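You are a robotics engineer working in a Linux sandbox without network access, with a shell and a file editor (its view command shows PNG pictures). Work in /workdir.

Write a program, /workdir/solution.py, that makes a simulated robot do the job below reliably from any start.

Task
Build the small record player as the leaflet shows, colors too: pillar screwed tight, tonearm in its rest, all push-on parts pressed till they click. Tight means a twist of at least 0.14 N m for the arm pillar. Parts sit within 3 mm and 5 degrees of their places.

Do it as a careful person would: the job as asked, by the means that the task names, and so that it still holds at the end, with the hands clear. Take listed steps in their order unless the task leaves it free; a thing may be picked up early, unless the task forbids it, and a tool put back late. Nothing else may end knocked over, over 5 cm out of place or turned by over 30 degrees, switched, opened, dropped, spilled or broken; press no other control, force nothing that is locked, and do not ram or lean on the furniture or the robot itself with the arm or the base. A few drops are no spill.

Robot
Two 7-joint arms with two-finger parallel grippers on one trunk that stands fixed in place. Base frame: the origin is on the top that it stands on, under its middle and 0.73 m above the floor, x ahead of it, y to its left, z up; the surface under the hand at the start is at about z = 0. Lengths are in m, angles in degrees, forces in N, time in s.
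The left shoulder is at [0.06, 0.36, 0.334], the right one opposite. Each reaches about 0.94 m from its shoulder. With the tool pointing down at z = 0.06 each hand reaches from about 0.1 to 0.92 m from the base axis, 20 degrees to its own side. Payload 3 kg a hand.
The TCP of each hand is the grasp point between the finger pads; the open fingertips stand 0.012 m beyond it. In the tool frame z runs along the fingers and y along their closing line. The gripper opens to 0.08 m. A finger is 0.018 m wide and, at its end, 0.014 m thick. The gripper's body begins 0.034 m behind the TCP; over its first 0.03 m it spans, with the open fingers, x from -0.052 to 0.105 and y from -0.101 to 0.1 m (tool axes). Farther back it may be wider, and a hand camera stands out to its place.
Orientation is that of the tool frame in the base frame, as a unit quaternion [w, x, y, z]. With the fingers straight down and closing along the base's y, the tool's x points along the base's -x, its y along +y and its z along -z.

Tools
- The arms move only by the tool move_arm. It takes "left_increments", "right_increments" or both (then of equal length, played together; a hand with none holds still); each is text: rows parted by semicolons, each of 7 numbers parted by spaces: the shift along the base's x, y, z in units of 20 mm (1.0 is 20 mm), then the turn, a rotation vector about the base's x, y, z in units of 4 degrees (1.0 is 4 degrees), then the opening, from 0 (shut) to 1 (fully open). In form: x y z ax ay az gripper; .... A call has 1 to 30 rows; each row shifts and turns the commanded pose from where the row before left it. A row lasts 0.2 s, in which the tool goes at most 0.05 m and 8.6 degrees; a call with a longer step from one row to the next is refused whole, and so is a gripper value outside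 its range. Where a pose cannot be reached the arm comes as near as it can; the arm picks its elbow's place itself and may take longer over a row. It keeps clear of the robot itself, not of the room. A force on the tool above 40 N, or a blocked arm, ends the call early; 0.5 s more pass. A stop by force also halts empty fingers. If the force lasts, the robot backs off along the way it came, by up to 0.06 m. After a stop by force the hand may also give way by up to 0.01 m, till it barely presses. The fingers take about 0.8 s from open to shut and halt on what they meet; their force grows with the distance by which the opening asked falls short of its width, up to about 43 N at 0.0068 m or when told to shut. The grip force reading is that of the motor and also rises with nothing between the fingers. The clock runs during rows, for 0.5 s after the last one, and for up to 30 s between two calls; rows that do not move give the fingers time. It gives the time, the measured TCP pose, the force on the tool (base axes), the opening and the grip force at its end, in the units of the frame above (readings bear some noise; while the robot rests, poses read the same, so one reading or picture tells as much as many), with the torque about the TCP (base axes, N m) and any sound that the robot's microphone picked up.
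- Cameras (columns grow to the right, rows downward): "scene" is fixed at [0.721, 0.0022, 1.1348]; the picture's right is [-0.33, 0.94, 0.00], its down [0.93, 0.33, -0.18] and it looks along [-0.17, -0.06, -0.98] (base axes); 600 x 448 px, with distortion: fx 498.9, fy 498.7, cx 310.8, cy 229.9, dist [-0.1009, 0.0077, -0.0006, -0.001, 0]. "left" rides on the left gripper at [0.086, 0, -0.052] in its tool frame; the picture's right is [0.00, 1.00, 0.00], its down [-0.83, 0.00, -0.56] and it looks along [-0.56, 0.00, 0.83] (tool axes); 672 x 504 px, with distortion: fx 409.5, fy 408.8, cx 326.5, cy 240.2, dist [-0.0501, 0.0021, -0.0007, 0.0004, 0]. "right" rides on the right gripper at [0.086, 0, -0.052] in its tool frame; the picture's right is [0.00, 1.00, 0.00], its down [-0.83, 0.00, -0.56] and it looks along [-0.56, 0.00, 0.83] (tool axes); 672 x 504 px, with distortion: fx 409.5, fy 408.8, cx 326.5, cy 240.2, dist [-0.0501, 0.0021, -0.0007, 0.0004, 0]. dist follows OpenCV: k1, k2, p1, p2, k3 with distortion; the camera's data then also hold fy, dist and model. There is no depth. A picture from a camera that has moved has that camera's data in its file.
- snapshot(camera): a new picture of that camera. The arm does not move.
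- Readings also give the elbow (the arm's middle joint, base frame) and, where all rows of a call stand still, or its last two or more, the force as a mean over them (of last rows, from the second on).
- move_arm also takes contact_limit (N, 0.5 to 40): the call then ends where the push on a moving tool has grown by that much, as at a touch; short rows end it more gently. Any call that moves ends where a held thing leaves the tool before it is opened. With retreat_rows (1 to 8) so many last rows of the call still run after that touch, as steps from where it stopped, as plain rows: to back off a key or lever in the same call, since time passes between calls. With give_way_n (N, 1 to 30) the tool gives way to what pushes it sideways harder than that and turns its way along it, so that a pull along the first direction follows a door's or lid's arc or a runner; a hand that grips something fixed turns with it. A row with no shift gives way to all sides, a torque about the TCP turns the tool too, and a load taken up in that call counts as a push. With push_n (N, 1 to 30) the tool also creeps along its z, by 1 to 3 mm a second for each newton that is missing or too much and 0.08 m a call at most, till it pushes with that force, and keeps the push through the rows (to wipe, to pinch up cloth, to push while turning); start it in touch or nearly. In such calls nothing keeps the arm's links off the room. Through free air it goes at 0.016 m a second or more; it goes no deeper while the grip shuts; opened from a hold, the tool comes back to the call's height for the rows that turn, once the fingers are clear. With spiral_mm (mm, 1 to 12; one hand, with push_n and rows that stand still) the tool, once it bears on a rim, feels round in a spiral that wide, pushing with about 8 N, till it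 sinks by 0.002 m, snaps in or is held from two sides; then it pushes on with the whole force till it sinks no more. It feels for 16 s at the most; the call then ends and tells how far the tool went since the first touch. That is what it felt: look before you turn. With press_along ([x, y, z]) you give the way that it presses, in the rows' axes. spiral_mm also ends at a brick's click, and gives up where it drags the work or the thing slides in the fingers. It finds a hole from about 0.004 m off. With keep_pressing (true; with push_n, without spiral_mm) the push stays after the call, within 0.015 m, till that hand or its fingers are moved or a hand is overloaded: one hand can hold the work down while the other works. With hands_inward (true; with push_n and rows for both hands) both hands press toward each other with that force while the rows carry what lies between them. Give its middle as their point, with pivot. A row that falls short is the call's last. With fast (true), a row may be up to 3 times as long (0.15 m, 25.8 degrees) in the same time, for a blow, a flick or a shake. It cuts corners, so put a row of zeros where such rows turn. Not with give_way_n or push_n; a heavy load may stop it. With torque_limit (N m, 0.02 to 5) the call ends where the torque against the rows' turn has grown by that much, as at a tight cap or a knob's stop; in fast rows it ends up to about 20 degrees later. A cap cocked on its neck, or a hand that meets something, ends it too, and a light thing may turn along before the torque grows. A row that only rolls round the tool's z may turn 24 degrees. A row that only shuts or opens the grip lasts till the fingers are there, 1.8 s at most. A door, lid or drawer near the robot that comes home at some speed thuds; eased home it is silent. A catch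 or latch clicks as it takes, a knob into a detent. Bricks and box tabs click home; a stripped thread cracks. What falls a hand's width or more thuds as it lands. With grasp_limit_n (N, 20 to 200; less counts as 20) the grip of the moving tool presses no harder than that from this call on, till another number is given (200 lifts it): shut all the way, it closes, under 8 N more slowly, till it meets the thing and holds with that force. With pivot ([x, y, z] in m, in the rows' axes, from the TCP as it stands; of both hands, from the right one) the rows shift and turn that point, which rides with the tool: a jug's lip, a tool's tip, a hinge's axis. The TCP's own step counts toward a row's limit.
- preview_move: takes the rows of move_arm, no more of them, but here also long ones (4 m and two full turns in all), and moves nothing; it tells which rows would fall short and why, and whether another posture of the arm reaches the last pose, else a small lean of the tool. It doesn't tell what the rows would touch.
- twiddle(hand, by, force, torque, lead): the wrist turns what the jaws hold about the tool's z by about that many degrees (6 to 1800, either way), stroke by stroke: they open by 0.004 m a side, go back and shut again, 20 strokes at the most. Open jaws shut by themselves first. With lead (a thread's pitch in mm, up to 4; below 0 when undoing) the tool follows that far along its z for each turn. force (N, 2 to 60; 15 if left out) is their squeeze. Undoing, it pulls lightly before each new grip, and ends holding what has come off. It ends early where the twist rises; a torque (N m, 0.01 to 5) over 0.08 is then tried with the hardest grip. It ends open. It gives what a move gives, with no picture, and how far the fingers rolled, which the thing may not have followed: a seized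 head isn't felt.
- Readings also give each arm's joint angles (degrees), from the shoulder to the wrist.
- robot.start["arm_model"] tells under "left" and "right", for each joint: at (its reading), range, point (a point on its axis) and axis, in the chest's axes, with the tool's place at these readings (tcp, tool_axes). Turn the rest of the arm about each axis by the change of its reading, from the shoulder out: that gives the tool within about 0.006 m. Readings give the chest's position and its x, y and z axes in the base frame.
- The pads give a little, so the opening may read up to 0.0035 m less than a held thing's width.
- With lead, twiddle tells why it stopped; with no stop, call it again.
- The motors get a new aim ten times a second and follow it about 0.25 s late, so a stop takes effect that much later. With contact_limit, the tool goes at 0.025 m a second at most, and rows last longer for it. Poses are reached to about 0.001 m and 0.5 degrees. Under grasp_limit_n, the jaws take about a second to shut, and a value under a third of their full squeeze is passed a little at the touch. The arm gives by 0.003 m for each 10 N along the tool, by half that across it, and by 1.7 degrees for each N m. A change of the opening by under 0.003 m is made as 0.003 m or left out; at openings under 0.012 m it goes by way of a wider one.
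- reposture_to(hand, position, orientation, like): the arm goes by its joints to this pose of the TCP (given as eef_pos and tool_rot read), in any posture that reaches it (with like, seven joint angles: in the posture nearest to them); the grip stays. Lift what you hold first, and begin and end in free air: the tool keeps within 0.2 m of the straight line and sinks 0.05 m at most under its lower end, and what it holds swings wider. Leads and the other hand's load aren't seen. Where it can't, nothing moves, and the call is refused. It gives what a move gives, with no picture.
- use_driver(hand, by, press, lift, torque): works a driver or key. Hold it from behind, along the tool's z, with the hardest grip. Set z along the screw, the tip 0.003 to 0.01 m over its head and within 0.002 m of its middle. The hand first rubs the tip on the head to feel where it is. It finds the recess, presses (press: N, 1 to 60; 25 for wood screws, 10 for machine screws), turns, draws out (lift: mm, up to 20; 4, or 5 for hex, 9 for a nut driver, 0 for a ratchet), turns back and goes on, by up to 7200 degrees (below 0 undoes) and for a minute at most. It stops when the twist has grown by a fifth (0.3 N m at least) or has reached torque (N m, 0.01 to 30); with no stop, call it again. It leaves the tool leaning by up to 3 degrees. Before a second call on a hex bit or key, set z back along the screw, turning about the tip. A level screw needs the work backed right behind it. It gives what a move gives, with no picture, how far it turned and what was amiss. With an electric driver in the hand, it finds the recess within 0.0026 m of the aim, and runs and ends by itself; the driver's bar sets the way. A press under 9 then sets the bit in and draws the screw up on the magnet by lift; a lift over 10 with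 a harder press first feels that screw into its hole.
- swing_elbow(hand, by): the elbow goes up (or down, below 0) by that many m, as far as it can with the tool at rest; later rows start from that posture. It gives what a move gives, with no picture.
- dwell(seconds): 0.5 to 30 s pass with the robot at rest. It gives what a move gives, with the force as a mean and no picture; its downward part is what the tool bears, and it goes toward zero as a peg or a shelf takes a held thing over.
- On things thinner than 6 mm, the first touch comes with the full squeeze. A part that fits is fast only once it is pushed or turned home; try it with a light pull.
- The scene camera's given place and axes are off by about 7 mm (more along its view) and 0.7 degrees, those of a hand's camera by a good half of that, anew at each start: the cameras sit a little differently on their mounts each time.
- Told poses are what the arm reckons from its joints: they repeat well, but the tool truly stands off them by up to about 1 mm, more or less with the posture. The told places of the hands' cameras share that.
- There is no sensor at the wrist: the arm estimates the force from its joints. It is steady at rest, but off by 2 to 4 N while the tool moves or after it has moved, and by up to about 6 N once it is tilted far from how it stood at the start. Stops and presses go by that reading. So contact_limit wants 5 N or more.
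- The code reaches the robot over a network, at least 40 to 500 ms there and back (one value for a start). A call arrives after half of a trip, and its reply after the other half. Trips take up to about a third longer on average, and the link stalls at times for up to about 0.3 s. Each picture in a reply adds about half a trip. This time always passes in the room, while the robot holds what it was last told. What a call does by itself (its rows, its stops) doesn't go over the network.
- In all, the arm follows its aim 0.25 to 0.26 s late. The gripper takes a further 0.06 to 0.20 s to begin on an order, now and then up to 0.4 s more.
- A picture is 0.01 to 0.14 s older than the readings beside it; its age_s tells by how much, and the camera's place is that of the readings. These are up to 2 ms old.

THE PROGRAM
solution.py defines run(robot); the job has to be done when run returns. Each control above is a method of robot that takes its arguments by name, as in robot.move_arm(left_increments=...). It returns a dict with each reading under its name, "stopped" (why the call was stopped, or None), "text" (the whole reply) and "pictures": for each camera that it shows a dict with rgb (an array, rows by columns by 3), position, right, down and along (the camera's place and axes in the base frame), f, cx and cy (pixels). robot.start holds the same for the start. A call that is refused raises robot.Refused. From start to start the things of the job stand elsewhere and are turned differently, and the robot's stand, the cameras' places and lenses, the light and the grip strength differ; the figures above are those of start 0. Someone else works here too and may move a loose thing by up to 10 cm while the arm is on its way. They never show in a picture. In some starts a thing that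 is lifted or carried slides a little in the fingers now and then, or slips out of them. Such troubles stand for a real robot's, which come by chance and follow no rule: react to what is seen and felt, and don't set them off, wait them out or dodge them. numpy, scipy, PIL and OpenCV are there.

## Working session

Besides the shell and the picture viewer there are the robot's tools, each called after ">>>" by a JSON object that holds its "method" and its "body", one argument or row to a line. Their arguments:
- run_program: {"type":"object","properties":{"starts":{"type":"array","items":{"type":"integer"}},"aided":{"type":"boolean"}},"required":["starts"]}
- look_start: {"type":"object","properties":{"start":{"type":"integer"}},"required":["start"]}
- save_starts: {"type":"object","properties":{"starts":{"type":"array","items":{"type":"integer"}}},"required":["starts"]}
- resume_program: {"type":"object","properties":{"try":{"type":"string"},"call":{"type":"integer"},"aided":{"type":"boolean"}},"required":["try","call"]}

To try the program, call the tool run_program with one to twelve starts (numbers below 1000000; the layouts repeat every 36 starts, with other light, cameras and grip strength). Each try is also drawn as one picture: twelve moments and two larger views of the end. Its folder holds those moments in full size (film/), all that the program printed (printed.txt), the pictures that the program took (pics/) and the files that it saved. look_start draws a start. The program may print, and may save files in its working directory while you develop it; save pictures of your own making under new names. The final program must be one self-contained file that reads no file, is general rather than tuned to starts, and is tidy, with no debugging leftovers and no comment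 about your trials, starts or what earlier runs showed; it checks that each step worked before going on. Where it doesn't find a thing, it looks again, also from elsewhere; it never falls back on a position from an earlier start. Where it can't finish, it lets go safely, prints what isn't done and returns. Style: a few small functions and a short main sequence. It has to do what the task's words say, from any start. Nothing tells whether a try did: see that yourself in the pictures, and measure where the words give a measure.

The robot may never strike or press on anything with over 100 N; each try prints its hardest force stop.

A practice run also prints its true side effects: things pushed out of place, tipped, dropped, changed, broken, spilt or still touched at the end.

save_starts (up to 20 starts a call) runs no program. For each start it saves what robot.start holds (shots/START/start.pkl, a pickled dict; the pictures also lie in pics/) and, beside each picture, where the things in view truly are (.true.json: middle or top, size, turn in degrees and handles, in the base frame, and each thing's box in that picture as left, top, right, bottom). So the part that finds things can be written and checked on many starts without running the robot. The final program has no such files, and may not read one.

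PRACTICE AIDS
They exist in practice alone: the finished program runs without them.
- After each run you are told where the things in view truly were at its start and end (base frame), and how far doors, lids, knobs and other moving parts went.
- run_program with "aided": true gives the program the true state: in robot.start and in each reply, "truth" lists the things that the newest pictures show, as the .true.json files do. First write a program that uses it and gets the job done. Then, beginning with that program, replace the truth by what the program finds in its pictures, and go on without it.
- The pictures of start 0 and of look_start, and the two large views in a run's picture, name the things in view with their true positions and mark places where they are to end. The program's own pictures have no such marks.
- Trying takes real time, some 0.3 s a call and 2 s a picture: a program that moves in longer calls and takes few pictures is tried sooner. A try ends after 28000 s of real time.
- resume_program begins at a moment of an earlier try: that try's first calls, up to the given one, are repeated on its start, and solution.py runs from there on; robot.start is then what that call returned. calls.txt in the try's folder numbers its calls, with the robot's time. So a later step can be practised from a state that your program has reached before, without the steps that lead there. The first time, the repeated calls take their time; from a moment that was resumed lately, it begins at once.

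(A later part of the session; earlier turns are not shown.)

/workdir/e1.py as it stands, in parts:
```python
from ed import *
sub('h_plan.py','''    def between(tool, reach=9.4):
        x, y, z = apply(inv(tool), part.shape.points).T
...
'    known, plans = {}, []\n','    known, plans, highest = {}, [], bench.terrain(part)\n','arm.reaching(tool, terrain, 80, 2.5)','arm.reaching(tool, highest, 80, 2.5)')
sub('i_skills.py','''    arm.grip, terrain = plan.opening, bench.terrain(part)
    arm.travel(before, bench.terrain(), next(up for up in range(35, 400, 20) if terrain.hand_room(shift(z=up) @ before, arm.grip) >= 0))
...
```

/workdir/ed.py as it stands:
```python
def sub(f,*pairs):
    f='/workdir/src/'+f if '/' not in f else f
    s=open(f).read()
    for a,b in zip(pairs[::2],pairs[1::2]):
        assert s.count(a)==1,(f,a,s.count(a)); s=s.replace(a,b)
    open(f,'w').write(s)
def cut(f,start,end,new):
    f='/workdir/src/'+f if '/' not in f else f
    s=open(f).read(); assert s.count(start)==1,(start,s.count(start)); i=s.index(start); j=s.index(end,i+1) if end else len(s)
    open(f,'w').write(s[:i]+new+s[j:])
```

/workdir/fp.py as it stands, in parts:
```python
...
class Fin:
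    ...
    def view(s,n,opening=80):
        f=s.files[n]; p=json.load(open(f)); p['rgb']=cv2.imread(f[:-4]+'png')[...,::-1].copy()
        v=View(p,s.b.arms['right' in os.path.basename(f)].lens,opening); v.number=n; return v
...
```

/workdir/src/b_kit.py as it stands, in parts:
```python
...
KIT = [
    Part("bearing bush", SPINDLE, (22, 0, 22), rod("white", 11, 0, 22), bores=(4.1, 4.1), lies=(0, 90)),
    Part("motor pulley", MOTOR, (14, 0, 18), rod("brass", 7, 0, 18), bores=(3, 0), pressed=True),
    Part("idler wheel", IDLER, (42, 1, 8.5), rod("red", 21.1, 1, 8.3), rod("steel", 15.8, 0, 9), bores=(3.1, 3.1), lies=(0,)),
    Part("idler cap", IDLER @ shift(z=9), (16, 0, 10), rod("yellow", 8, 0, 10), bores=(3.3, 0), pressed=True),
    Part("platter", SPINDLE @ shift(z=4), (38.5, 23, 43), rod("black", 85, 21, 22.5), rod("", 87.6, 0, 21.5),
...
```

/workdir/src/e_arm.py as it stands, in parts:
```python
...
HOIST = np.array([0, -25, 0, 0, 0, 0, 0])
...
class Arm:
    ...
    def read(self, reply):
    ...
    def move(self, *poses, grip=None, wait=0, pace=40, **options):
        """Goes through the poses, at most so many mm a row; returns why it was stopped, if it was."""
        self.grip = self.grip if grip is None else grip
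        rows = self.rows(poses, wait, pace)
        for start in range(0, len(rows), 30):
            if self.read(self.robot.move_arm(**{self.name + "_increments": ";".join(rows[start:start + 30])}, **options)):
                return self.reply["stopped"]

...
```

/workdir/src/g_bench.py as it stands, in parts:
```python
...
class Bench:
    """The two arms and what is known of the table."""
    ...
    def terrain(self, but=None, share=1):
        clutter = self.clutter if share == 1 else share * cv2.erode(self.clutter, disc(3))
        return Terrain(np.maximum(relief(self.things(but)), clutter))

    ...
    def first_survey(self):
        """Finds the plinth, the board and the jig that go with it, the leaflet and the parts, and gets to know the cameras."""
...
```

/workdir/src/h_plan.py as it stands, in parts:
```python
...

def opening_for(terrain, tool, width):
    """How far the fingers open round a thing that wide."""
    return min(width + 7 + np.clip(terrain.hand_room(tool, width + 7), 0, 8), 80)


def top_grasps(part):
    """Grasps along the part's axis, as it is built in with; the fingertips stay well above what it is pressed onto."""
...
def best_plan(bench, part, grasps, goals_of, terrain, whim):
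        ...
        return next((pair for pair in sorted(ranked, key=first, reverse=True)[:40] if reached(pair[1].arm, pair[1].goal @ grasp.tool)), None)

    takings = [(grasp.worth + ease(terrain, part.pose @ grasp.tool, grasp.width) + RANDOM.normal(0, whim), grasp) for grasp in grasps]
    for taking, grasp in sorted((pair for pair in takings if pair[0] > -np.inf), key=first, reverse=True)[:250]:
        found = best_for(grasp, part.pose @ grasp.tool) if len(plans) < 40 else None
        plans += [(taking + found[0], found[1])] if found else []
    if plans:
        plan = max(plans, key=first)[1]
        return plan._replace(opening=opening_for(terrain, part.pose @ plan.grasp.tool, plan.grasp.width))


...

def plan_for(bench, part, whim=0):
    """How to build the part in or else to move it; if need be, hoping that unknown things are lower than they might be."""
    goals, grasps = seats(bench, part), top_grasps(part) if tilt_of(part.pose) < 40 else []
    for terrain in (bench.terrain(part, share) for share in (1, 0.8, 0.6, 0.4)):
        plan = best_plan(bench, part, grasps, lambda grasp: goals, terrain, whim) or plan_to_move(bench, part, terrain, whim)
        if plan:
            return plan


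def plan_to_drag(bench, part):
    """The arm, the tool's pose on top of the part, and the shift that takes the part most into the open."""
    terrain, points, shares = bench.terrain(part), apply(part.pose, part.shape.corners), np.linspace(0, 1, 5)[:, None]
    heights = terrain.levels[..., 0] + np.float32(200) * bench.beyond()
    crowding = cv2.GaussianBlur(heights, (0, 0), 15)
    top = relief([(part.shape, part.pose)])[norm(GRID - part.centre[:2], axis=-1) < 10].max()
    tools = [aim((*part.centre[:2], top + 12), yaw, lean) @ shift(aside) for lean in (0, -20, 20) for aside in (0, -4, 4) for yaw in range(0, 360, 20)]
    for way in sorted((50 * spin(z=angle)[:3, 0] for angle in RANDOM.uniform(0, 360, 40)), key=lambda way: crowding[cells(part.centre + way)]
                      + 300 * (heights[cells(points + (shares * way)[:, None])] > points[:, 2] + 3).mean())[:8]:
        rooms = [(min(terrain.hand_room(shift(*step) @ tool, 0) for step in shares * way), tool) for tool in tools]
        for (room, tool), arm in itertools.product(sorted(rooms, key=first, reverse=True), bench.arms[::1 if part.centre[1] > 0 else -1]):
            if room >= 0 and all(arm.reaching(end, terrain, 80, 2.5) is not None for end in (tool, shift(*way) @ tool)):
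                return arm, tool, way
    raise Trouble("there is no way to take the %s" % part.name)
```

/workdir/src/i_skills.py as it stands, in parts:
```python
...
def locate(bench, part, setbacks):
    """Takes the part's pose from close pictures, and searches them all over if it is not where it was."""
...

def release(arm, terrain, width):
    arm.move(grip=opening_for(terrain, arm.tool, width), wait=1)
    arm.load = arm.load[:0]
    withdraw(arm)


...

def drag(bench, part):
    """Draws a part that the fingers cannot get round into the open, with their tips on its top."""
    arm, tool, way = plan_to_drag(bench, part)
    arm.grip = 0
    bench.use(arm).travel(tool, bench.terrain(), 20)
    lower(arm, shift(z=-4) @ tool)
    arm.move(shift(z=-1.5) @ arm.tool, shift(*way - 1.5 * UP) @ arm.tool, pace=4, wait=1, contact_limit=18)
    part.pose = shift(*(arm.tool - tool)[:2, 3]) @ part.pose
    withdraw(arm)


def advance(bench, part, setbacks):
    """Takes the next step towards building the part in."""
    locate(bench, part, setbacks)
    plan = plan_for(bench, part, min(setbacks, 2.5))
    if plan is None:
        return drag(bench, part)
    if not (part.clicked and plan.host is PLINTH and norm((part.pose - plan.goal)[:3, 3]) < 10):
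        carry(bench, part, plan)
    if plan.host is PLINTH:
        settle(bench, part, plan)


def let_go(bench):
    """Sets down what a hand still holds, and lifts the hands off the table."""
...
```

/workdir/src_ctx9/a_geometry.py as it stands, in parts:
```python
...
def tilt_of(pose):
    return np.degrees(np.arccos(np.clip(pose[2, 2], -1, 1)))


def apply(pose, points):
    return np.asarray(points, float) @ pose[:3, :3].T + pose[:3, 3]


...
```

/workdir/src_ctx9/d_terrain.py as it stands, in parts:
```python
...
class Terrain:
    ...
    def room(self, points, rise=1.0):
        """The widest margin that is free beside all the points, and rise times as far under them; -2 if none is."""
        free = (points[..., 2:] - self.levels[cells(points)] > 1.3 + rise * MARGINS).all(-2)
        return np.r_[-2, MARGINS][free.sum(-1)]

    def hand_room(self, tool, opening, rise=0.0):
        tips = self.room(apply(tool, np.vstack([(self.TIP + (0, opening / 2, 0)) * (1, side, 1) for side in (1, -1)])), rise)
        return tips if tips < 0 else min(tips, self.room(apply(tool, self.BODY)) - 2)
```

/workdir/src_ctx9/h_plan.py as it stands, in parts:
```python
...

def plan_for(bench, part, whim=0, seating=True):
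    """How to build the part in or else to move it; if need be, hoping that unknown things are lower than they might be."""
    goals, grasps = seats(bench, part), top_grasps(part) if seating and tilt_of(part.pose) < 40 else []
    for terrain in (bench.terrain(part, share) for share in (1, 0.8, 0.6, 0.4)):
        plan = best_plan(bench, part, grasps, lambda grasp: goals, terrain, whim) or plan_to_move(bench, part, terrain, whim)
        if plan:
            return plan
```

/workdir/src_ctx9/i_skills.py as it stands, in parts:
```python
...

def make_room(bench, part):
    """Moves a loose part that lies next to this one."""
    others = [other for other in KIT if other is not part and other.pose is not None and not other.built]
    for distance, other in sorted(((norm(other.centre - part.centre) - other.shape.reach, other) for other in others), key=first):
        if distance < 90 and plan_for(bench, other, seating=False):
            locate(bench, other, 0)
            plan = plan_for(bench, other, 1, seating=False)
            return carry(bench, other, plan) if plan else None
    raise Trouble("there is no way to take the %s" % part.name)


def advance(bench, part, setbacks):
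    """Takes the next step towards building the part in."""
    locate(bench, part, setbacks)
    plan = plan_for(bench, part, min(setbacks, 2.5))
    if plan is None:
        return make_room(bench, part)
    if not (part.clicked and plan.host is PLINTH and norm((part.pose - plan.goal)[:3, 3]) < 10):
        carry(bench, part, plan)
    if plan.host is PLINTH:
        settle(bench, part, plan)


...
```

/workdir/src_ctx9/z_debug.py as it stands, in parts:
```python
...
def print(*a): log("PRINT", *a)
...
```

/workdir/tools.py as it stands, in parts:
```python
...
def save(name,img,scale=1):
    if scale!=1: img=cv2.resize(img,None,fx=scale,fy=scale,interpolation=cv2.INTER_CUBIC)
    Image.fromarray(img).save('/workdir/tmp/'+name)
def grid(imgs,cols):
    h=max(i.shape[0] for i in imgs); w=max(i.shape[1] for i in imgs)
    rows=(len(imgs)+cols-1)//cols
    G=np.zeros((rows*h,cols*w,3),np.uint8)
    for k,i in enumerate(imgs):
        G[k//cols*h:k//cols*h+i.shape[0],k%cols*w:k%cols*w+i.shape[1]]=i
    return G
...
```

View /workdir/tmp/a.png

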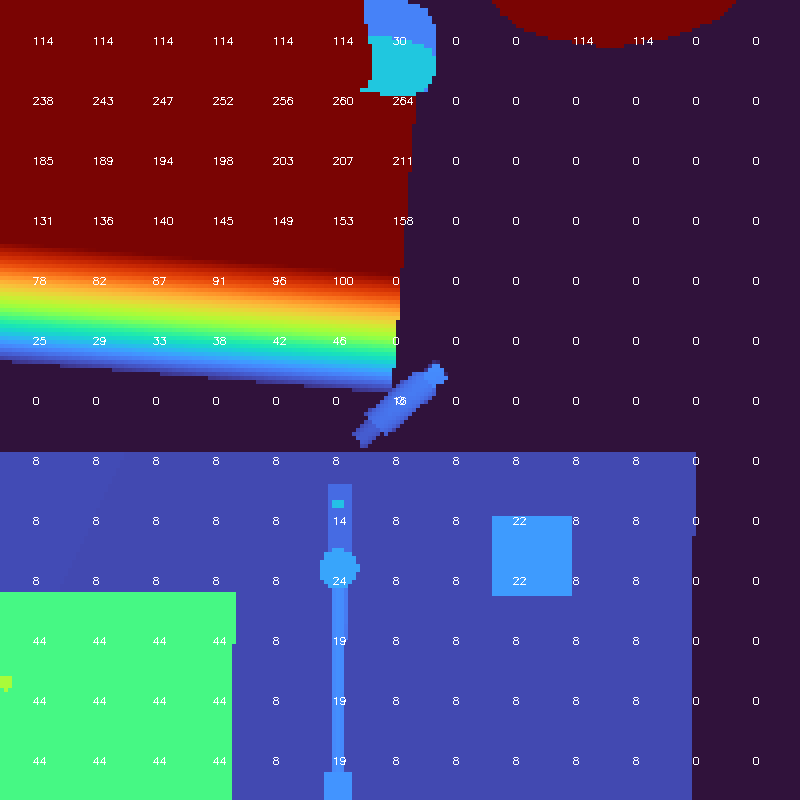

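```bash
cd /workdir; cat > solution.py <<'E'
def show(robot, tag):
    for cam in ("left", "scene"):
        r = robot.snapshot(camera=cam)
        T = r["truth"]["things"] if isinstance(r["truth"], dict) else r["truth"]
        print(tag, cam, [(t["name"], t["centre"], t["tilt"]) for t in T if "rest" in t["name"]])
def run(robot):
    print(list(robot.start), robot.start["left_eef_pos"], robot.start["left_gripper_width"], robot.start["left_joint angles"])
    show(robot, "after withdraw")
    robot.dwell(seconds=2)
    show(robot, "waited")
    robot.move_arm(left_increments=";".join(["0 0 1 0 0 0 1"] * 3))
    show(robot, "lifted")
E
```

```text
(no output)
```

>>> {"method": "resume_program", "body": {
  "try": "020_start295",
  "call": 358,
  "aided": true
}}

```text
start 295: the program ran to its end; ended at 679 s after 8 calls; force stops 0; side effects: rp rest is still touched; picture: runs/021_start295/film.png
truly, at the start (base frame, m): idler wheel middle [0.658, -0.29, 0.014], turned 90.0 degrees; bearing bush middle [0.366, -0.056, 0.02], turned 37.0 degrees; player platter middle [0.439, -0.297, 0.031], turned 90.0 degrees; record weight middle [0.646, -0.385, 0.018], turned -9.0 degrees; kit tonearm middle [0.447, 0.222, 0.02], turned 90.0 degrees; counterweight middle [0.694, 0.307, 0.016], turned -8.0 degrees; speaker unit middle [0.549, 0.48, 0.013], turned -176.0 degrees; motor pulley middle [0.567, -0.36, 0.016], turned -155.0 degrees; idler cap middle [0.652, -0.124, 0.014], turned -165.0 degrees; arm pillar middle [0.685, 0.115, 0.023], turned 162.0 degrees; arm rest middle [0.416, 0.398, 0.017], turned 147.0 degrees; pivot cap middle [0.666, 0.186, 0.016], turned 137.0 degrees; speaker grille middle [0.696, 0.383, 0.018], turned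 -179.0 degrees; ribbed knob middle [0.645, 0.084, 0.019], turned -115.0 degrees; ribbed knob middle [0.603, 0.261, 0.019], turned 175.0 degrees; player plinth middle [0.516, 0.0, 0.058], turned 90.0 degrees
truly, at the end (base frame, m): player platter middle [0.516, -0.072, 0.07], turned 91.0 degrees; record weight middle [0.516, -0.072, 0.101], turned -14.0 degrees; kit tonearm middle [0.447, 0.222, 0.02], turned 90.0 degrees; counterweight middle [0.694, 0.307, 0.016], turned -8.0 degrees; speaker unit middle [0.549, 0.48, 0.013], turned -176.0 degrees; arm pillar middle [0.685, 0.115, 0.023], turned 162.0 degrees; arm rest middle [0.39, 0.29, 0.133], turned -107.0 degrees; pivot cap middle [0.666, 0.186, 0.016], turned 138.0 degrees; speaker grille middle [0.696, 0.383, 0.018], turned -179.0 degrees; ribbed knob middle [0.645, 0.084, 0.019], turned -115.0 degrees; ribbed knob middle [0.603, 0.261, 0.019], turned 175.0 degrees; red shorts middle [0.346, 0.579, 0.034], its own corners (two of the hem, then the upper outer ends) [[0.392, 0.569, 0.001], [0.383, 0.698, 0.001], [0.279, 0.697, 0.005], [0.253, 0.549, 0.002]], the middle of its top edge [0.326, 0.655, 0.001], 18% lying open; address label middle [0.41, -0.51, 0.077], turned 90.0 degrees; label feeder middle [0.384, -0.51, 0.04], turned 90.0 degrees; small record player leaflet middle [0.203, 0.047, 0.133], turned 85.0 degrees; player plinth middle [0.516, 0.0, 0.058], turned 90.0 degrees
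['stopped', 'text', 'time_s', 'left_eef_pos', 'left_tool_rot', 'left_wrist_force', 'left_wrist_torque', 'left_gripper_width', 'left_finger_force', 'left_joint angles', 'left_elbow', 'right_eef_pos', 'right_tool_rot', 'right_wrist_force', 'right_wrist_torque', 'right_gripper_width', 'right_finger_force', 'right_joint angles', 'right_elbow', "left joints allow a turn about the tool's z of", 'chest position', 'chest axes', 'truth', 'pictures', 'arm_model'] [0.4045, 0.3177, 0.082] 0.0313 [11.8, 22.4, -0.9, 131.6, -7.3, 73.8, -4.7]
after withdraw left [('arm rest', [0.397, 0.313, 0.074], 6)]
after withdraw scene [('arm rest', [0.397, 0.313, 0.074], 6)]
waited left [('arm rest', [0.397, 0.313, 0.074], 6)]
waited scene [('arm rest', [0.397, 0.313, 0.074], 6)]
lifted left [('arm rest', [0.39, 0.29, 0.133], 11)]
lifted scene [('arm rest', [0.39, 0.29, 0.133], 11)]
```

```bash
cd /workdir; ls runs/021_start295/pics | tail -12; python3 - <<'E'
from fp import *
r=Fin('020_start295')
fs=sorted(glob.glob('runs/021_start295/pics/*left.png'))[-3:]
ims=[r.view(n).picture['rgb'] for n in (392,397)]+[cv2.imread(f)[...,::-1] for f in (fs[0],fs[-1])]
save('a.png',grid([(255*(i[300:504,190:470]/255.)**.55).astype(np.uint8) for i in ims],2),2.5)
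E
```

```text
403_left.json
403_left.png
404_scene.json
404_scene.png
406_left.json
406_left.png
407_scene.json
407_scene.png
409_left.json
409_left.png
410_scene.json
410_scene.png
```

View /workdir/tmp/a.png

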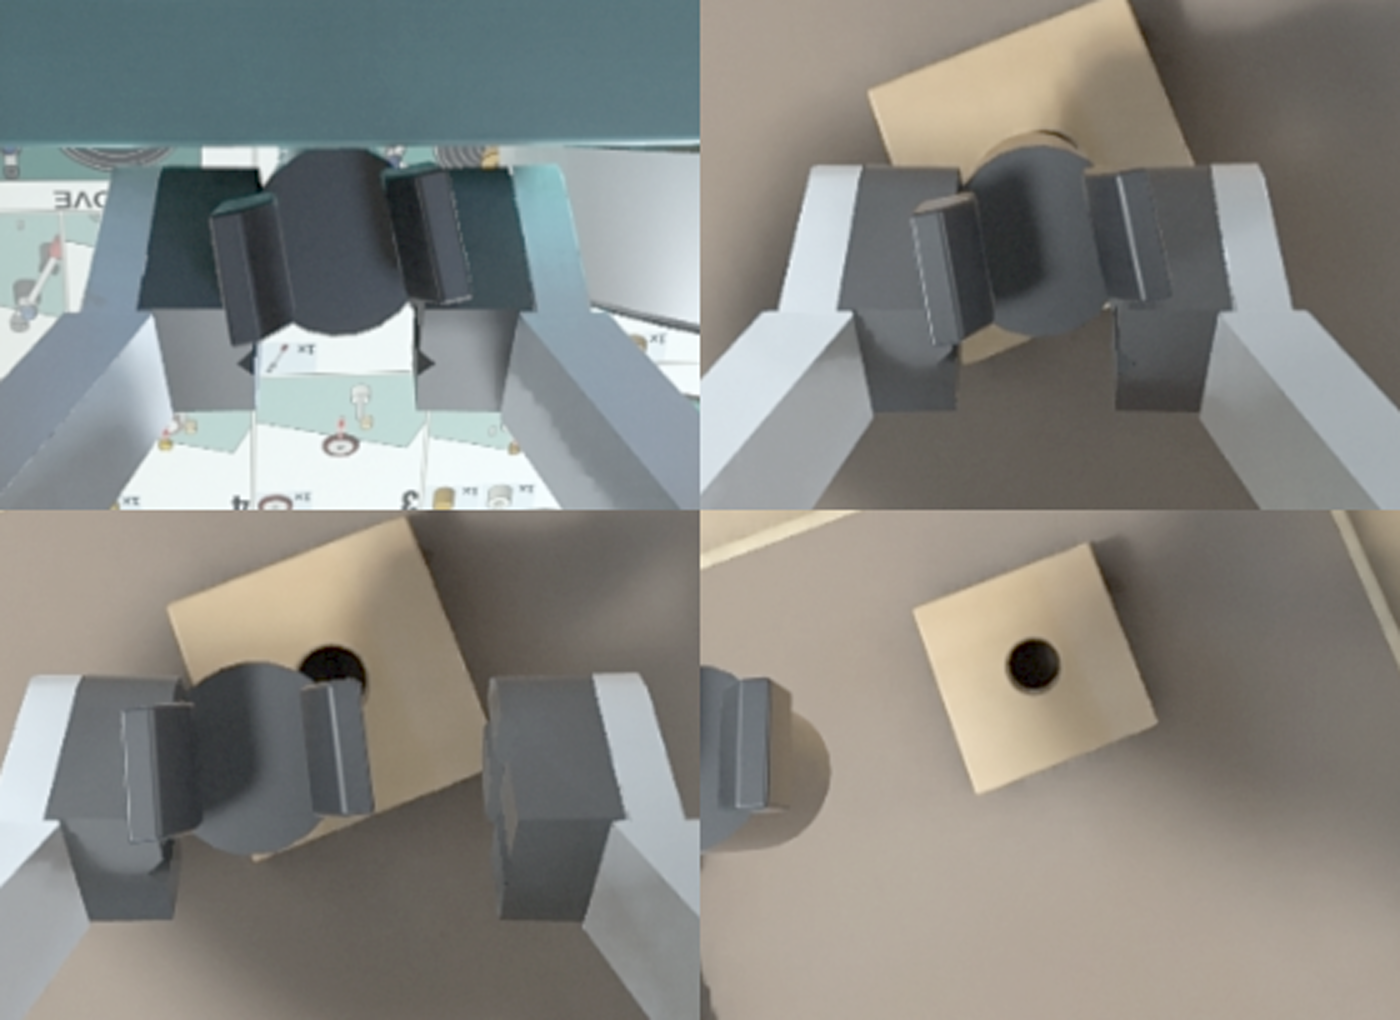

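```bash
cd /workdir; export OMP_NUM_THREADS=1 OPENBLAS_NUM_THREADS=1; python3 - <<'E'
from ed import *
sub('d_terrain.py','''    def hand_room(self, tool, opening, rise=0.0):
        tips = self.room(apply(tool, np.vstack([(self.TIP + (0, opening / 2, 0)) * (1, side, 1) for side in (1, -1)])), rise)
''','''    def finger_room(self, tool, opening, rise=0.0):
        return self.room(apply(tool, np.vstack([(self.TIP + (0, opening / 2, 0)) * (1, side, 1) for side in (1, -1)])), rise)

    def hand_room(self, tool, opening, rise=0.0):
        tips = self.finger_room(tool, opening, rise)
''')
sub('h_plan.py','''def opening_for(terrain, tool, width):
    """How far the fingers open round a thing that wide."""
    return min(width + 7 + np.clip(terrain.hand_room(tool, width + 7), 0, 8), 80)
''','''def opening_for(terrain, tool, width, most):
    """How far the fingers open round a thing that wide: as the room allows, by at most so much more than its width."""
    return min(width + 7 + max(0, terrain.finger_room(tool, width + 7)), width + most, 80)
''','plan.grasp.tool, plan.grasp.width))','plan.grasp.tool, plan.grasp.width, 15))')
sub('i_skills.py','''def release(arm, terrain, width):
    arm.move(grip=opening_for(terrain, arm.tool, width), wait=1)
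''','''def release(arm, terrain, width):
    """Opens wide, so that nothing can hang on a finger, and rises."""
    arm.move(grip=opening_for(terrain, arm.tool, width, 31), wait=1)
''')
E
cat > x_drag.py <<'E'
def _run(robot):
    b = Bench(robot); b.first_survey(); K = {p.name: p for p in KIT}
    for name in ("arm rest", "motor pulley", "arm pillar", "idler cap", "white knob", "counterweight", "idler wheel", "speaker", "tonearm"):
        p = K[name]; log("====", name)
        try:
            locate(b, p, 0); P = p.pose; drag(b, p); Q = p.pose; locate(b, p, 0)
            log("DRAG", name, "hand", (Q - P)[:2, 3], "part", p.centre - apply(P, p.shape.centres[0]), "tilt %.0f>%.0f" % (tilt_of(P), tilt_of(p.pose)))
        except Trouble as t:
            log("DRAG", name, t, "hand", (Q - P)[:2, 3], None if p.pose is None else p.centre - apply(P, p.shape.centres[0]), pz(P), pz(p.pose)); let_go(b)
    for p in KIT: p.built = True
E
./mk x_drag.py
```

```text
1508 solution.py
```

>>> {"method": "run_program", "body": {
  "starts": [43,49],
  "aided": true
}}

```text
start 43: the program ran to its end; ended at 591 s after 270 calls; force stops 0; side effects: none; picture: runs/022_start43/film.png
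truly, at the start (base frame, m): idler wheel middle [0.658, -0.29, 0.014], turned 90.0 degrees; bearing bush middle [0.366, -0.056, 0.02], turned 37.0 degrees; player platter middle [0.439, -0.297, 0.031], turned 90.0 degrees; record weight middle [0.646, -0.385, 0.018], turned -9.0 degrees; kit tonearm middle [0.447, 0.222, 0.02], turned 90.0 degrees; counterweight middle [0.694, 0.307, 0.016], turned -8.0 degrees; speaker unit middle [0.549, 0.48, 0.013], turned -176.0 degrees; motor pulley middle [0.567, -0.36, 0.016], turned -155.0 degrees; idler cap middle [0.652, -0.124, 0.014], turned -165.0 degrees; arm pillar middle [0.685, 0.115, 0.023], turned 162.0 degrees; arm rest middle [0.416, 0.398, 0.017], turned 147.0 degrees; pivot cap middle [0.666, 0.186, 0.016], turned 137.0 degrees; speaker grille middle [0.696, 0.383, 0.018], turned -179.0 degrees; ribbed knob middle [0.645, 0.084, 0.019], turned -115.0 degrees; ribbed knob middle [0.603, 0.261, 0.019], turned 175.0 degrees; pate can middle [0.655, -0.465, 0.017], turned 90.0 degrees
truly, at the end (base frame, m): idler wheel middle [0.623, -0.276, 0.014], turned 90.0 degrees; bearing bush middle [0.366, -0.056, 0.02], turned 37.0 degrees; player platter middle [0.439, -0.297, 0.031], turned 90.0 degrees; record weight middle [0.646, -0.385, 0.018], turned -9.0 degrees; kit tonearm middle [0.444, 0.223, 0.02], turned 90.0 degrees; counterweight middle [0.647, 0.305, 0.016], turned -8.0 degrees; speaker unit middle [0.576, 0.521, 0.013], turned -176.0 degrees; motor pulley middle [0.566, -0.36, 0.016], turned -154.0 degrees; idler cap middle [0.652, -0.132, 0.014], turned -174.0 degrees; arm pillar middle [0.673, 0.134, 0.023], turned 162.0 degrees; arm rest middle [0.417, 0.404, 0.016], turned 145.0 degrees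; pivot cap middle [0.666, 0.186, 0.016], turned 137.0 degrees; speaker grille middle [0.696, 0.383, 0.018], turned -179.0 degrees; ribbed knob middle [0.653, 0.066, 0.019], turned -118.0 degrees; ribbed knob middle [0.603, 0.261, 0.019], turned 175.0 degrees; player plinth middle [0.516, 0.0, 0.058], turned 90.0 degrees

start 49: the program ran to its end; ended at 636 s after 251 calls; force stops 2, the hardest at 231 N; side effects: none; picture: runs/022_start49/film.png
truly, at the start (base frame, m): idler wheel middle [0.656, -0.303, 0.014], turned 144.0 degrees; bearing bush middle [0.645, -0.061, 0.02], turned -31.0 degrees; player platter middle [0.439, -0.297, 0.031], turned 90.0 degrees; record weight middle [0.569, -0.372, 0.018], turned 104.0 degrees; kit tonearm middle [0.398, 0.241, 0.02], turned 93.0 degrees; counterweight middle [0.52, 0.379, 0.016], turned -167.0 degrees; speaker unit middle [0.65, 0.416, 0.018], turned 61.0 degrees; idler cap middle [0.626, -0.22, 0.014], turned 128.0 degrees; arm pillar middle [0.702, 0.32, 0.023], turned 129.0 degrees; arm rest middle [0.596, 0.337, 0.017], turned 115.0 degrees; pivot cap middle [0.668, 0.221, 0.016], turned -101.0 degrees; speaker grille middle [0.325, 0.356, 0.014], turned 145.0 degrees; ribbed knob middle [0.617, 0.226, 0.019], turned 3.0 degrees; ribbed knob middle [0.719, 0.424, 0.012], turned 163.0 degrees; player plinth middle [0.516, 0.0, 0.058], turned 90.0 degrees; red shorts middle [0.346, 0.579, 0.034], its own corners (two of the hem, then the upper outer ends) [[0.392, 0.569, 0.001], [0.383, 0.698, 0.001], [0.279, 0.697, 0.005], [0.253, 0.549, 0.002]], the middle of its top edge [0.326, 0.655, 0.001], 18% lying open
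truly, at the end (base frame, m): idler wheel middle [0.625, -0.29, 0.014], turned 144.0 degrees; bearing bush middle [0.645, -0.061, 0.02], turned -31.0 degrees; player platter middle [0.439, -0.297, 0.031], turned 90.0 degrees; record weight middle [0.569, -0.372, 0.018], turned 104.0 degrees; kit tonearm middle [0.405, 0.249, 0.02], turned 93.0 degrees; counterweight middle [0.52, 0.407, 0.011], turned -170.0 degrees; speaker unit middle [0.648, 0.421, 0.013], turned 62.0 degrees; motor pulley middle [0.456, -0.411, 0.008], turned 137.0 degrees; idler cap middle [0.615, -0.24, 0.017], turned 135.0 degrees; arm pillar middle [0.684, 0.319, 0.022], turned 171.0 degrees; arm rest middle [0.586, 0.362, 0.017], turned -64.0 degrees; pivot cap middle [0.668, 0.221, 0.016], turned -101.0 degrees; speaker grille middle [0.325, 0.356, 0.014], turned 145.0 degrees; ribbed knob middle [0.608, 0.244, 0.019], turned 1.0 degrees; ribbed knob middle [0.719, 0.424, 0.012], turned 163.0 degrees; player plinth middle [0.516, 0.0, 0.058], turned 90.0 degrees
```

```bash
cd /workdir; grep -h DRAG runs/022_start43/log.txt; echo; grep -v "^tour\|^fitted" runs/022_start49/log.txt | cut -c1-330
```

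```text
DRAG arm rest hand [2.  3.2] part [ 1.2  6.1 -1.5] tilt 90>112
DRAG motor pulley the motor pulley is not where it was hand [ 17.  -46.8] [-0.3 -0.2  0.5] [ 563.7 -352.3   15.6] t90 y-57 [ 563.3 -352.6   16.1] t90 y-57
DRAG arm pillar hand [-35.4  35.1] part [-12.6  19.5   0.3] tilt 90>90
DRAG idler cap the idler cap is not where it was hand [  2.4 -49.2] [-0.4 -8.2  0. ] [ 653.  -124.8    9.3] t0 y-1 [ 652.6 -133.     9.3] t0 y1
DRAG white knob the white knob is not where it was hand [  8.2 -52.2] [  7.9 -17.5  -0.2] [644.8  83.6   9.2] t0 y1 [652.6  66.2   8.9] t0 y-3
DRAG counterweight hand [-48.4  -2.2] part [-46.7  -1.7   0. ] tilt 0>0
DRAG idler wheel hand [-46.8  16.9] part [-34.8  14.    0.1] tilt 0>0
DRAG speaker hand [27.4 40.9] part [27.6 41.3 -0. ] tilt 0>0
DRAG tonearm the tonearm is not where it was hand [-24.8  43.3] [-2.5  0.7 -0.1] [403.3 221.8   8.8] t0 y0 [400.8 222.4   8.7] t0 y0

first_survey #39 plinth [515.6   0.3  45.1] t0 y-0 missing [] weak [] (39s)
==== arm rest
locate fit 1.13 [570.3 325.2  16.8] t90 y128 TRUE d[0.2 0.1 0.3] t90 y115.0 (3s)
   #51 l move {'contact_limit': 7} p[597.1 337.3  37. ] w0.0 F[-0.3 -0.4 -1. ] Tz-0.05 stopped in row 10 (left hand): the force on the tool changed by as much as was asked; the commanded pose now lies on the row's line, as far along as the tool got
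   #52 l move {'contact_limit': 18} p[577.2 383.1  35.2] w0.0 F[-0.2 -0.8 -1.4] Tz-0.11 
DRAG arm rest the arm rest is not where it was hand [-19.5  45.8] [-10.   25.7   0.2] [570.3 325.2  16.8] t90 y128 [560.5 350.4  16.9] t90 y115
==== motor pulley
locate fit 1.22 [ 451.7 -418.4   10. ] t100 y-129 TRUE d[ 0.3 -0.4 -0.4] t100 y138.0 (3s)
DRAG motor pulley there is no way to take the motor pulley hand [ 99.2 789.4] [0. 0. 0.] [ 451.7 -418.4   10. ] t100 y-129 [ 451.7 -418.4   10. ] t100 y-129
==== arm pillar
locate fit 1.29 [693.6 293.9  22.6] t90 y107 TRUE d[ 0.4 -0.1 -0.6] t90 y170.0 (1s)
   #88 l move  p[702.7 320.9  80.5] w0.0 F[ 1.5 -0.7 -1. ] Tz-0.13 
   #91 l move {'contact_limit': 7} p[696.7 308.4  47.1] w0.0 F[ 0.2 -0.3 -0.5] Tz-0.01 stopped in row 11 (left hand): the force on the tool changed by as much as was asked; the commanded pose now lies on the row's line, as far along as the tool got
   #92 l move {'contact_limit': 18} p[647.3 301.8  46. ] w0.0 F[-0.8 -1.3 -0.5] Tz-0.07 
DRAG arm pillar the arm pillar is not where it was hand [-49.   -6.9] [-13.8  -1.9  -0.5] [693.6 293.9  22.6] t90 y107 [680.1 291.9  22.2] t90 y85
==== idler cap
locate fit 1.49 [ 625.5 -219.9    9. ] t0 y-1 TRUE d[ 0.5 -0.1 -0. ] t0 y128.0 (1s)
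   #114 r move  p[ 625.7 -219.6   83.5] w0.0 F[-2.7  0.8 -1.1] Tz-0.24 
   #117 r move {'contact_limit': 7} p[ 625.3 -219.8   31.1] w0.0 F[-2.3  0.4  0.4] Tz-0.25 stopped in row 11 (right hand): the force on the tool changed by as much as was asked; the commanded pose now lies on the row's line, as far along as the tool got
   #118 r move {'contact_limit': 18} p[ 595.2 -260.    29.1] w0.0 F[-1.   0.6  0.6] Tz-0.23 
DRAG idler cap the idler cap is not where it was hand [-30.3 -40.1] [-11.  -20.4   3.2] [ 625.5 -219.9    9. ] t0 y-1 [ 618.1 -236.9   17.2] t90 y-143
==== white knob
locate fit 1.48 [616.7 226.3   8.7] t0 y6 TRUE d[ 0.3 -0.3  0.3] t0 y3.0 (1s)
   #143 l move {'contact_limit': 7} p[616.7 226.5  41. ] w0.0 F[-0.1 -0.7  0.2] Tz-0.07 stopped in row 10 (left hand): the force on the tool changed by as much as was asked; the commanded pose now lies on the row's line, as far along as the tool got
   #144 l move {'contact_limit': 18} p[605.6 242.4  42. ] w0.0 F[-0.5 -2.  -0.4] Tz0.05 stopped in row 8 (left hand): the force on the tool passed its limit at 231 N (the readings are from after the stop); the commanded pose is now the measured one
locate fit 1.42 [607.3 243.9   8.6] t0 y5 TRUE d[0.7 0.1 0.5] t0 y1.0 (1s)
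DRAG white knob hand [-11.1  16.1] part [-9.4 17.7 -0.1] tilt 0>0
==== counterweight
locate fit 1.37 [519.8 379.3   9.4] t0 y-5 TRUE d[ 0.2 -0.3  0.1] t0 y-167.0 (1s)
   #166 l move {'contact_limit': 7} p[520.4 379.4  34.2] w0.0 F[-0.6 -0.8 -0.1] Tz-0.23 stopped in row 11 (left hand): the force on the tool changed by as much as was asked; the commanded pose now lies on the row's line, as far along as the tool got
   #167 l move {'contact_limit': 18} p[518.6 428.6  32. ] w0.0 F[ 0.9 -1.4  0.1] Tz-0.09 
DRAG counterweight the counterweight is not where it was hand [-1.2 49.3] [-0.3 27.2 -4.5] [519.8 379.3   9.4] t0 y-5 [519.6 401.3   7.5] t53 y101
==== idler wheel
locate fit 1.50 [ 655.7 -302.9    9. ] t0 y3 TRUE d[ 0.3 -0.1  0.5] t0 y144.0 (1s)
   #189 r move  p[ 656.2 -303.2   62.4] w0.0 F[-1.3  0.4  0.3] Tz-0.21 
   #192 r move {'contact_limit': 7} p[ 655.6 -303.    30.1] w0.0 F[-2.1  0.4  1. ] Tz0.00 stopped in row 11 (right hand): the force on the tool changed by as much as was asked; the commanded pose now lies on the row's line, as far along as the tool got
   #193 r move {'contact_limit': 18} p[ 609.9 -287.1   30.2] w0.0 F[ 3.9 -1.4  4.3] Tz-0.26 
locate fit 1.51 [ 624.3 -290.1    9.1] t0 y2 TRUE d[0.7 0.1 0.4] t0 y144.0 (1s)
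DRAG idler wheel hand [-45.8  15.8] part [-31.3  12.8   0. ] tilt 0>0
==== speaker
locate fit 1.44 [649.7 411.8   4.6] t18 y93 TRUE d[0.4 0.2 1.3] t18 y61.0 (1s)
   #213 l move  p[650.4 415.8  81.1] w0.0 F[-1.6 -1.2 -0.8] Tz-0.06 
   #216 l move {'contact_limit': 7} p[649.4 418.4  46.9] w0.0 F[-0.5 -1.1 -0.1] Tz0.02 stopped in row 10 (left hand): the force on the tool changed by as much as was asked; the commanded pose now lies on the row's line, as far along as the tool got
   #217 l move {'contact_limit': 18} p[627.6 461.8  44.6] w0.0 F[-0.5 -0.3 -0.2] Tz-0.10 
DRAG speaker the speaker is not where it was hand [-22.   43.8] [-1.4  3.  -4.1] [649.7 411.8   4.6] t18 y93 [648.2 421.   -0.5] t0 y-0
==== tonearm
locate fit 1.25 [354.5 239.6   8.5] t0 y3 TRUE d[ 0.8 -0.8  1. ] t0 y93.0 (1s)
   #240 l move {'contact_limit': 7} p[469.3 245.7  34.3] w0.0 F[-1.  -1.1 -0.8] Tz-0.11 stopped in row 10 (left hand): the force on the tool changed by as much as was asked; the commanded pose now lies on the row's line, as far along as the tool got
   #241 l move {'contact_limit': 18} p[488.1 269.8  34.3] w0.0 F[-0.7 -0.2  0.2] Tz-0.08 stopped in row 11 (left hand): the force on the tool passed its limit at 40 N (the readings are from after the stop); the commanded pose is now the measured one
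locate fit 0.91 [365.2 247.6   8.8] t0 y4 TRUE d[-2.8 -1.3  0.8] t0 y93.0 (3s)
DRAG tonearm hand [18.8 24.2] part [10.6  9.3  0.3] tilt 0>0
END wall 683 cpu 80 calls 251 rss 353
```

```bash
cd /workdir; export OMP_NUM_THREADS=1 OPENBLAS_NUM_THREADS=1; python3 - <<'E'
from ed import *
old=open('src_ctx9/i_skills.py').read(); i=old.index('def make_room'); j=old.index('def advance')
cut('i_skills.py','def drag','def advance',old[i:j])
sub('i_skills.py','return drag(bench, part)','return make_room(bench, part)')
sub('h_plan.py','def plan_for(bench, part, whim=0):','def plan_for(bench, part, whim=0, seating=True):','top_grasps(part) if tilt_of','top_grasps(part) if seating and tilt_of')
cut('h_plan.py','\n\ndef plan_to_drag',None,'')
E
diff -r src src_ctx9; cat t_plan.py | head -30; cat t_hard.py t_drop.py
```

```text
diff -r src/b_kit.py src_ctx9/b_kit.py
40c40
< LEAFLET = Shape(box("white", (-4, 0), (-210.5, 210.5), (0, 298), shift(z=5) @ spin(y=-29.2)), spacing=10)
---
> LEAFLET = Shape(box("white", (-4, 0), (-212, 212), (0, 303), spin(y=-30)), spacing=10)
diff -r src/d_terrain.py src_ctx9/d_terrain.py
44,46d43
<     def finger_room(self, tool, opening, rise=0.0):
<         return self.room(apply(tool, np.vstack([(self.TIP + (0, opening / 2, 0)) * (1, side, 1) for side in (1, -1)])), rise)
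< 
48c45
<         tips = self.finger_room(tool, opening, rise)
---
>         tips = self.room(apply(tool, np.vstack([(self.TIP + (0, opening / 2, 0)) * (1, side, 1) for side in (1, -1)])), rise)
diff -r src/e_arm.py src_ctx9/e_arm.py
6d5
< HOIST = np.array([0, -25, 0, 0, 0, 0, 0])
145c144
<         """Rises, swings over by the joints, if need be hoisted at the shoulder or by way of a raised posture, and comes down over the goal.
---
>         """Rises, swings over by the joints, if need be by way of a raised posture, and comes down over the goal.
151c150
<         for detour, margin, height in itertools.product(range(4), (12, 6), range(0, 480, 20)) if ends else ():
---
>         for detour, margin, height in itertools.product((False, True), (12, 6), range(0, 480, 20)) if ends else ():
154,156c153,154
<             swings = list(itertools.pairwise([start, *([], [raised], [start + HOIST, raised], [start + HOIST, end + HOIST])[detour], end]))
<             if height > min(starts[0][0][2, 3], ends[0][0][2, 3]) - 20 and all(
<                     self.swing_is_free(*swing, terrain, margin) for swing in swings[detour > 1:]):
---
>             swings = [(start, raised), (raised, end)] if detour else [(start, end)]
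>             if height > min(starts[0][0][2, 3], ends[0][0][2, 3]) - 20 and all(self.swing_is_free(*swing, terrain, margin) for swing in swings):
diff -r src/f_search.py src_ctx9/f_search.py
55,61d54
< def rough_leaflet(views, plinth):
<     """How clearly the foot of the leaflet stands out behind the plinth, and about where."""
<     seen = overhead(views, 0)
<     paper = (seen["white"] + seen["cream"]) * (GRID[..., 0] < plinth[0, 3] - 100)
<     return rectangle(paper, ((-40, -210), (0, 210)), ((-40, -240), (25, 240)), range(-24, 25, 2))
< 
< 
219,220c212
<         fit *= likely[cells(centre)]
<         return (fit > least) * fit * 0.8 ** sum(norm(place - centre) < 60 for place in part.sought)
---
>         return fit * likely[cells(centre)] * 0.8 ** sum(norm(place - centre) < 60 for place in part.sought)
diff -r src/g_bench.py src_ctx9/g_bench.py
81,84d80
<                 self.place(PLINTH, plinth)
<                 self.balance(views)
<                 clear, self.poses[LEAFLET] = rough_leaflet(views, plinth)
<             if clear > 0.4:
87c83,86
<             raise Trouble("the plinth or the leaflet is not to be seen")
---
>             raise Trouble("the plinth is not to be seen")
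>         self.place(PLINTH, plinth)
>         self.balance(views)
>         _, self.poses[LEAFLET] = rectangle(overhead(views, 0)["white"], ((-40, -210), (0, 210)), ((-40, -240), (25, 240)), range(-24, 25, 2))
90,91c89
<         leaflet = refine(LEAFLET, self.poses[LEAFLET], views, [(PLINTH, plinth)], (8, 8, 0.01, 0.01, 0.01, 2), (10, 6, 3, 2))
<         self.poses = {PLINTH: plinth, LEAFLET: leaflet, BOARD: plinth, JIG: plinth @ shift(-119, 319, -22)}
---
>         self.poses.update({PLINTH: plinth, BOARD: plinth, JIG: plinth @ shift(-119, 319, -22)})
129c127
<         allowed = near & (cv2.erode(relief([(LEAFLET, self.poses[LEAFLET])]), disc(2)) == 0)
---
>         allowed = near & (cv2.dilate(relief([(LEAFLET, self.poses[LEAFLET])]), disc(4)) == 0)
diff -r src/h_plan.py src_ctx9/h_plan.py
28,30c28,30
< def opening_for(terrain, tool, width, most):
<     """How far the fingers open round a thing that wide: as the room allows, by at most so much more than its width."""
<     return min(width + 7 + max(0, terrain.finger_room(tool, width + 7)), width + most, 80)
---
> def opening_for(terrain, tool, width):
>     """How far the fingers open round a thing that wide."""
>     return min(width + 7 + np.clip(terrain.hand_room(tool, width + 7), 0, 8), 80)
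137c137
<         return plan._replace(opening=opening_for(terrain, part.pose @ plan.grasp.tool, plan.grasp.width, 15))
---
>         return plan._replace(opening=opening_for(terrain, part.pose @ plan.grasp.tool, plan.grasp.width))
diff -r src/i_skills.py src_ctx9/i_skills.py
104,105c104
<     """Opens wide, so that nothing can hang on a finger, and rises."""
<     arm.move(grip=opening_for(terrain, arm.tool, width, 31), wait=1)
---
>     arm.move(grip=opening_for(terrain, arm.tool, width), wait=1)
from sv import *
class Rob: pass
def bench_of(s):
    r=Rob(); r.start=load(s%36); b=Bench(r)
    V,T,B,L,views,things,floor,seen,free=scene(s); _,_,P=pickle.load(open('tmp/found%d.pkl'%s,'rb'))
    b.poses=dict(things)
    for p in KIT: p.pose,p.built=P[p.name],False
    f='tmp/clut%d.pkl'%s
    if not os.path.exists(f): pickle.dump(cv2.dilate(clutter_heights(views,(cv2.dilate(relief(b.things()),disc(3))==0)&~b.beyond(),things),disc(4)),open(f,'wb'))
    b.clutter=pickle.load(open(f,'rb')); return b
def one(s):
    b=bench_of(s); msg=''; T0=time.time()
    for p in KIT:
        if p.pose is None: msg+=' [%s unseen]'%p.name; continue
        steps=[]; t0=time.time(); tl=tilt(p.pose)
        for k in range(5):
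            plan=plan_for(b,p)
            if plan is None: steps.append('NONE'); break
            ter=b.terrain(p); a,e=p.pose@plan.grasp.tool,plan.goal@plan.grasp.tool
            steps.append('%s%s%d>%d r%d,%d w%.0f'%(plan.arm.name[0],'=' if plan.host is PLINTH else '|' if plan.goal[2,2]>.9 else '_' if plan.goal[2,2]>-.9 else 'v',180-tilt(a),180-tilt(e),ter.hand_room(a,plan.grasp.width+7),ter.hand_room(e,plan.grasp.width+7),plan.grasp.worth))
            if plan.host is PLINTH: break
            p.pose=plan.goal
        if len(steps)>1 or 'NONE' in steps or ' r0' in steps[0] or VERB: msg+=' [%s %d: %s]'%(p.name.split()[-1],tl,' '.join(steps if VERB or ' r0' in steps[-1] or steps[-1][1]!='=' else steps[:-1]))
        p.built=True; p.pose=b.poses[PLINTH]@p.seat
    print(s,'%.0fs'%(time.time()-T0),msg,flush=True)
VERB=len(sys.argv)==2
if __name__=='__main__':
    from multiprocessing import Pool
    with Pool(2) as p: p.map(one,[int(a) for a in sys.argv[1:]] or STARTS,1)
"""plan + travel feasibility for parts placed near clutter"""
from t_plan import *
class Fake:
    pass
def fly(arm):
    def move(*poses,**k):
        for P in poses:
            for Q in [shift(*(P-arm.tool)[:3,3]*f)@arm.tool for f in np.linspace(0,1,2+int(norm((P-arm.tool)[:3,3])/20))]:
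                j=arm.posture(Q,arm.joints); arm.joints=arm.joints if j is None else j
            arm.tool=P
    def swing(s,e,P): arm.joints,arm.tool=e,P; arm.swings+=1
    arm.move,arm.swing,arm.look,arm.swings=move,swing,lambda:None,0
def attempt(b,p,whim=0):
    for a in b.arms: a.load=np.zeros((0,3))
    look_around(b,p,b.arms[int(p.centre[1]<0)])
    plan=plan_for(b,p,whim)
    if plan is None: return None,'NONE'
    arm,tool=b.use(plan.arm),p.pose@plan.grasp.tool; before=tool@shift(z=-min(20,60*abs(tool[2,1]))); arm.grip=arm.opening=plan.opening
    share=next((s for s in (1,.8,.6,.4) if b.terrain(p,s).hand_room(tool,plan.grasp.width+7)>=0),0)
    tag='%s%s%s'%('=' if plan.host is PLINTH else '|' if plan.goal[2,2]>.9 else '_','' if plan.grasp.worth>0 else ' w%.0f'%plan.grasp.worth,'' if share==1 else ' s%.1f'%share)
    try:
        arm.travel(before,b.terrain(),35); arm.move(tool); held=inv(plan.grasp.tool); P=p.pose; p.pose=None; arm.load=apply(held,p.shape.corners); arm.opening=plan.grasp.width
        try: hover(b,arm,plan.goal@inv(held))
        finally: p.pose=P
        arm.move(plan.goal@inv(held)); arm.move(shift(z=35)@arm.tool); arm.load=np.zeros((0,3))
    except Trouble as t: return None,tag+' NOWAY'
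    return plan,tag
def chain(b,p):
    tags=[]
    for k in range(5):
        try: plan,tag=attempt(b,p)
        except Trouble: plan,tag=None,'NOLOOK'
        tags.append(tag)
        if plan is None or plan.host is PLINTH: break
        p.pose=plan.goal
    return tags
def one(s):
    rng=np.random.default_rng(s+int(os.environ.get('SEED',0))); b=bench_of(s); msg=''; n=0; T0=time.time()
    for a in b.arms: fly(a)
    for p in KIT:
        if p.pose is None: continue
        if 'SEED' in os.environ:
            H=np.maximum(relief(b.things(p)),cv2.erode(b.clutter,disc(3))); P0=p.pose
            for _ in range(300):
                a=rng.uniform(0,6.28); r=rng.uniform(40,100); P=shift(r*np.cos(a),r*np.sin(a))@P0
                under=H[cv2.dilate(cover(p.shape,P).astype(np.uint8),disc(2))>0]; near=b.clutter[cv2.dilate(cover(p.shape,P).astype(np.uint8),disc(20))>0]
                if np.ptp(under)<1 and under.max()<12 and near.max()>40 and P[0,3]<b.poses[BOARD][0,3]+190: p.pose=shift(z=under.max()-apply(P,p.shape.corners)[:,2].min())@P; break
            else: p.built=True; p.pose=b.poses[PLINTH]@p.seat; continue
        rel=inv(b.poses[PLINTH])@p.pose; P0=p.pose; tags=chain(b,p); n+=1
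        if any(len(t)>1 for t in tags) or len(tags)>3: msg+=' [%s t%.0f %d,%d: %s]'%(p.name.split()[-1],tilt_of(rel),rel[0,3],rel[1,3],','.join(tags))
        if 'NO' in tags[-1]: pickle.dump((s,p.name,P0),open('tmp/none_%d_%s.pkl'%(s,p.name.split()[-1]),'wb'))
        p.built=True; p.pose=b.poses[PLINTH]@p.seat
    print(s,n,'%.0fs'%(time.time()-T0),msg,flush=True)
if __name__=='__main__':
    from multiprocessing import Pool
    with Pool(2) as p: p.map(one,[int(a) for a in sys.argv[1:]] or STARTS,1)
"""every part in every lie at a random place between its start and its seat"""
from t_hard import *
def chain(b,p):
    tags=[]
    for k in range(7):
        try: plan,tag=attempt(b,p)
        except Trouble: plan,tag=None,'NOLOOK'
        tags.append(tag if plan is None else tag.replace(tag[0],'=' if plan.host is PLINTH else '%d'%round(tilt_of(plan.goal)),1))
        if plan is None or plan.host is PLINTH: break
        p.pose=plan.goal
    return tags
def one(s):
    rng=np.random.default_rng(s+int(os.environ.get('SEED',0))); b=bench_of(s); T0=time.time()
    for a in b.arms: fly(a)
    for p in KIT:
        if p.pose is None: continue
        H=np.maximum(relief(b.things(p)),cv2.erode(b.clutter,disc(3))); P0=p.pose; msg=''
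        for lie in p.lies[1:] if re.search(os.environ.get('PART','.'),p.name) else ():
            for _ in range(500):
                f=rng.uniform(); c=f*P0[:2,3]+(1-f)*(b.poses[PLINTH]@p.seat)[:2,3]+rng.normal(0,30,2)
                P=shift(*c)@spin(z=rng.uniform(0,360))@spin(y=lie)@shift(*-p.shape.middle)
                under=H[cv2.dilate(cover(p.shape,P).astype(np.uint8),disc(1))>0]
                if np.ptp(under)<1 and under.max()<75: break
            p.pose=shift(z=under.max()-apply(P,p.shape.corners)[:,2].min())@P
            rel=inv(b.poses[PLINTH])@p.pose; P=p.pose; tags=chain(b,p)
            if tags[-1][0]!='=' or 'NO' in tags[-1]: pickle.dump((s,p.name,P),open('tmp/none_%d_%s.pkl'%(s,p.name.split()[-1]),'wb'))
            if len(tags)>2+(lie>100) or 'NO' in tags[-1] or 'PART' in os.environ: msg+=' [t%d %d,%d z%d: %s]'%(lie,rel[0,3],rel[1,3],under.max(),','.join(tags))
        if msg: print(s,p.name,msg,flush=True)
        p.built=True; p.pose=b.poses[PLINTH]@p.seat
    print(s,'%.0fs'%(time.time()-T0),flush=True)
if __name__=='__main__':
    for a in sys.argv[1:]: one(int(a))
```

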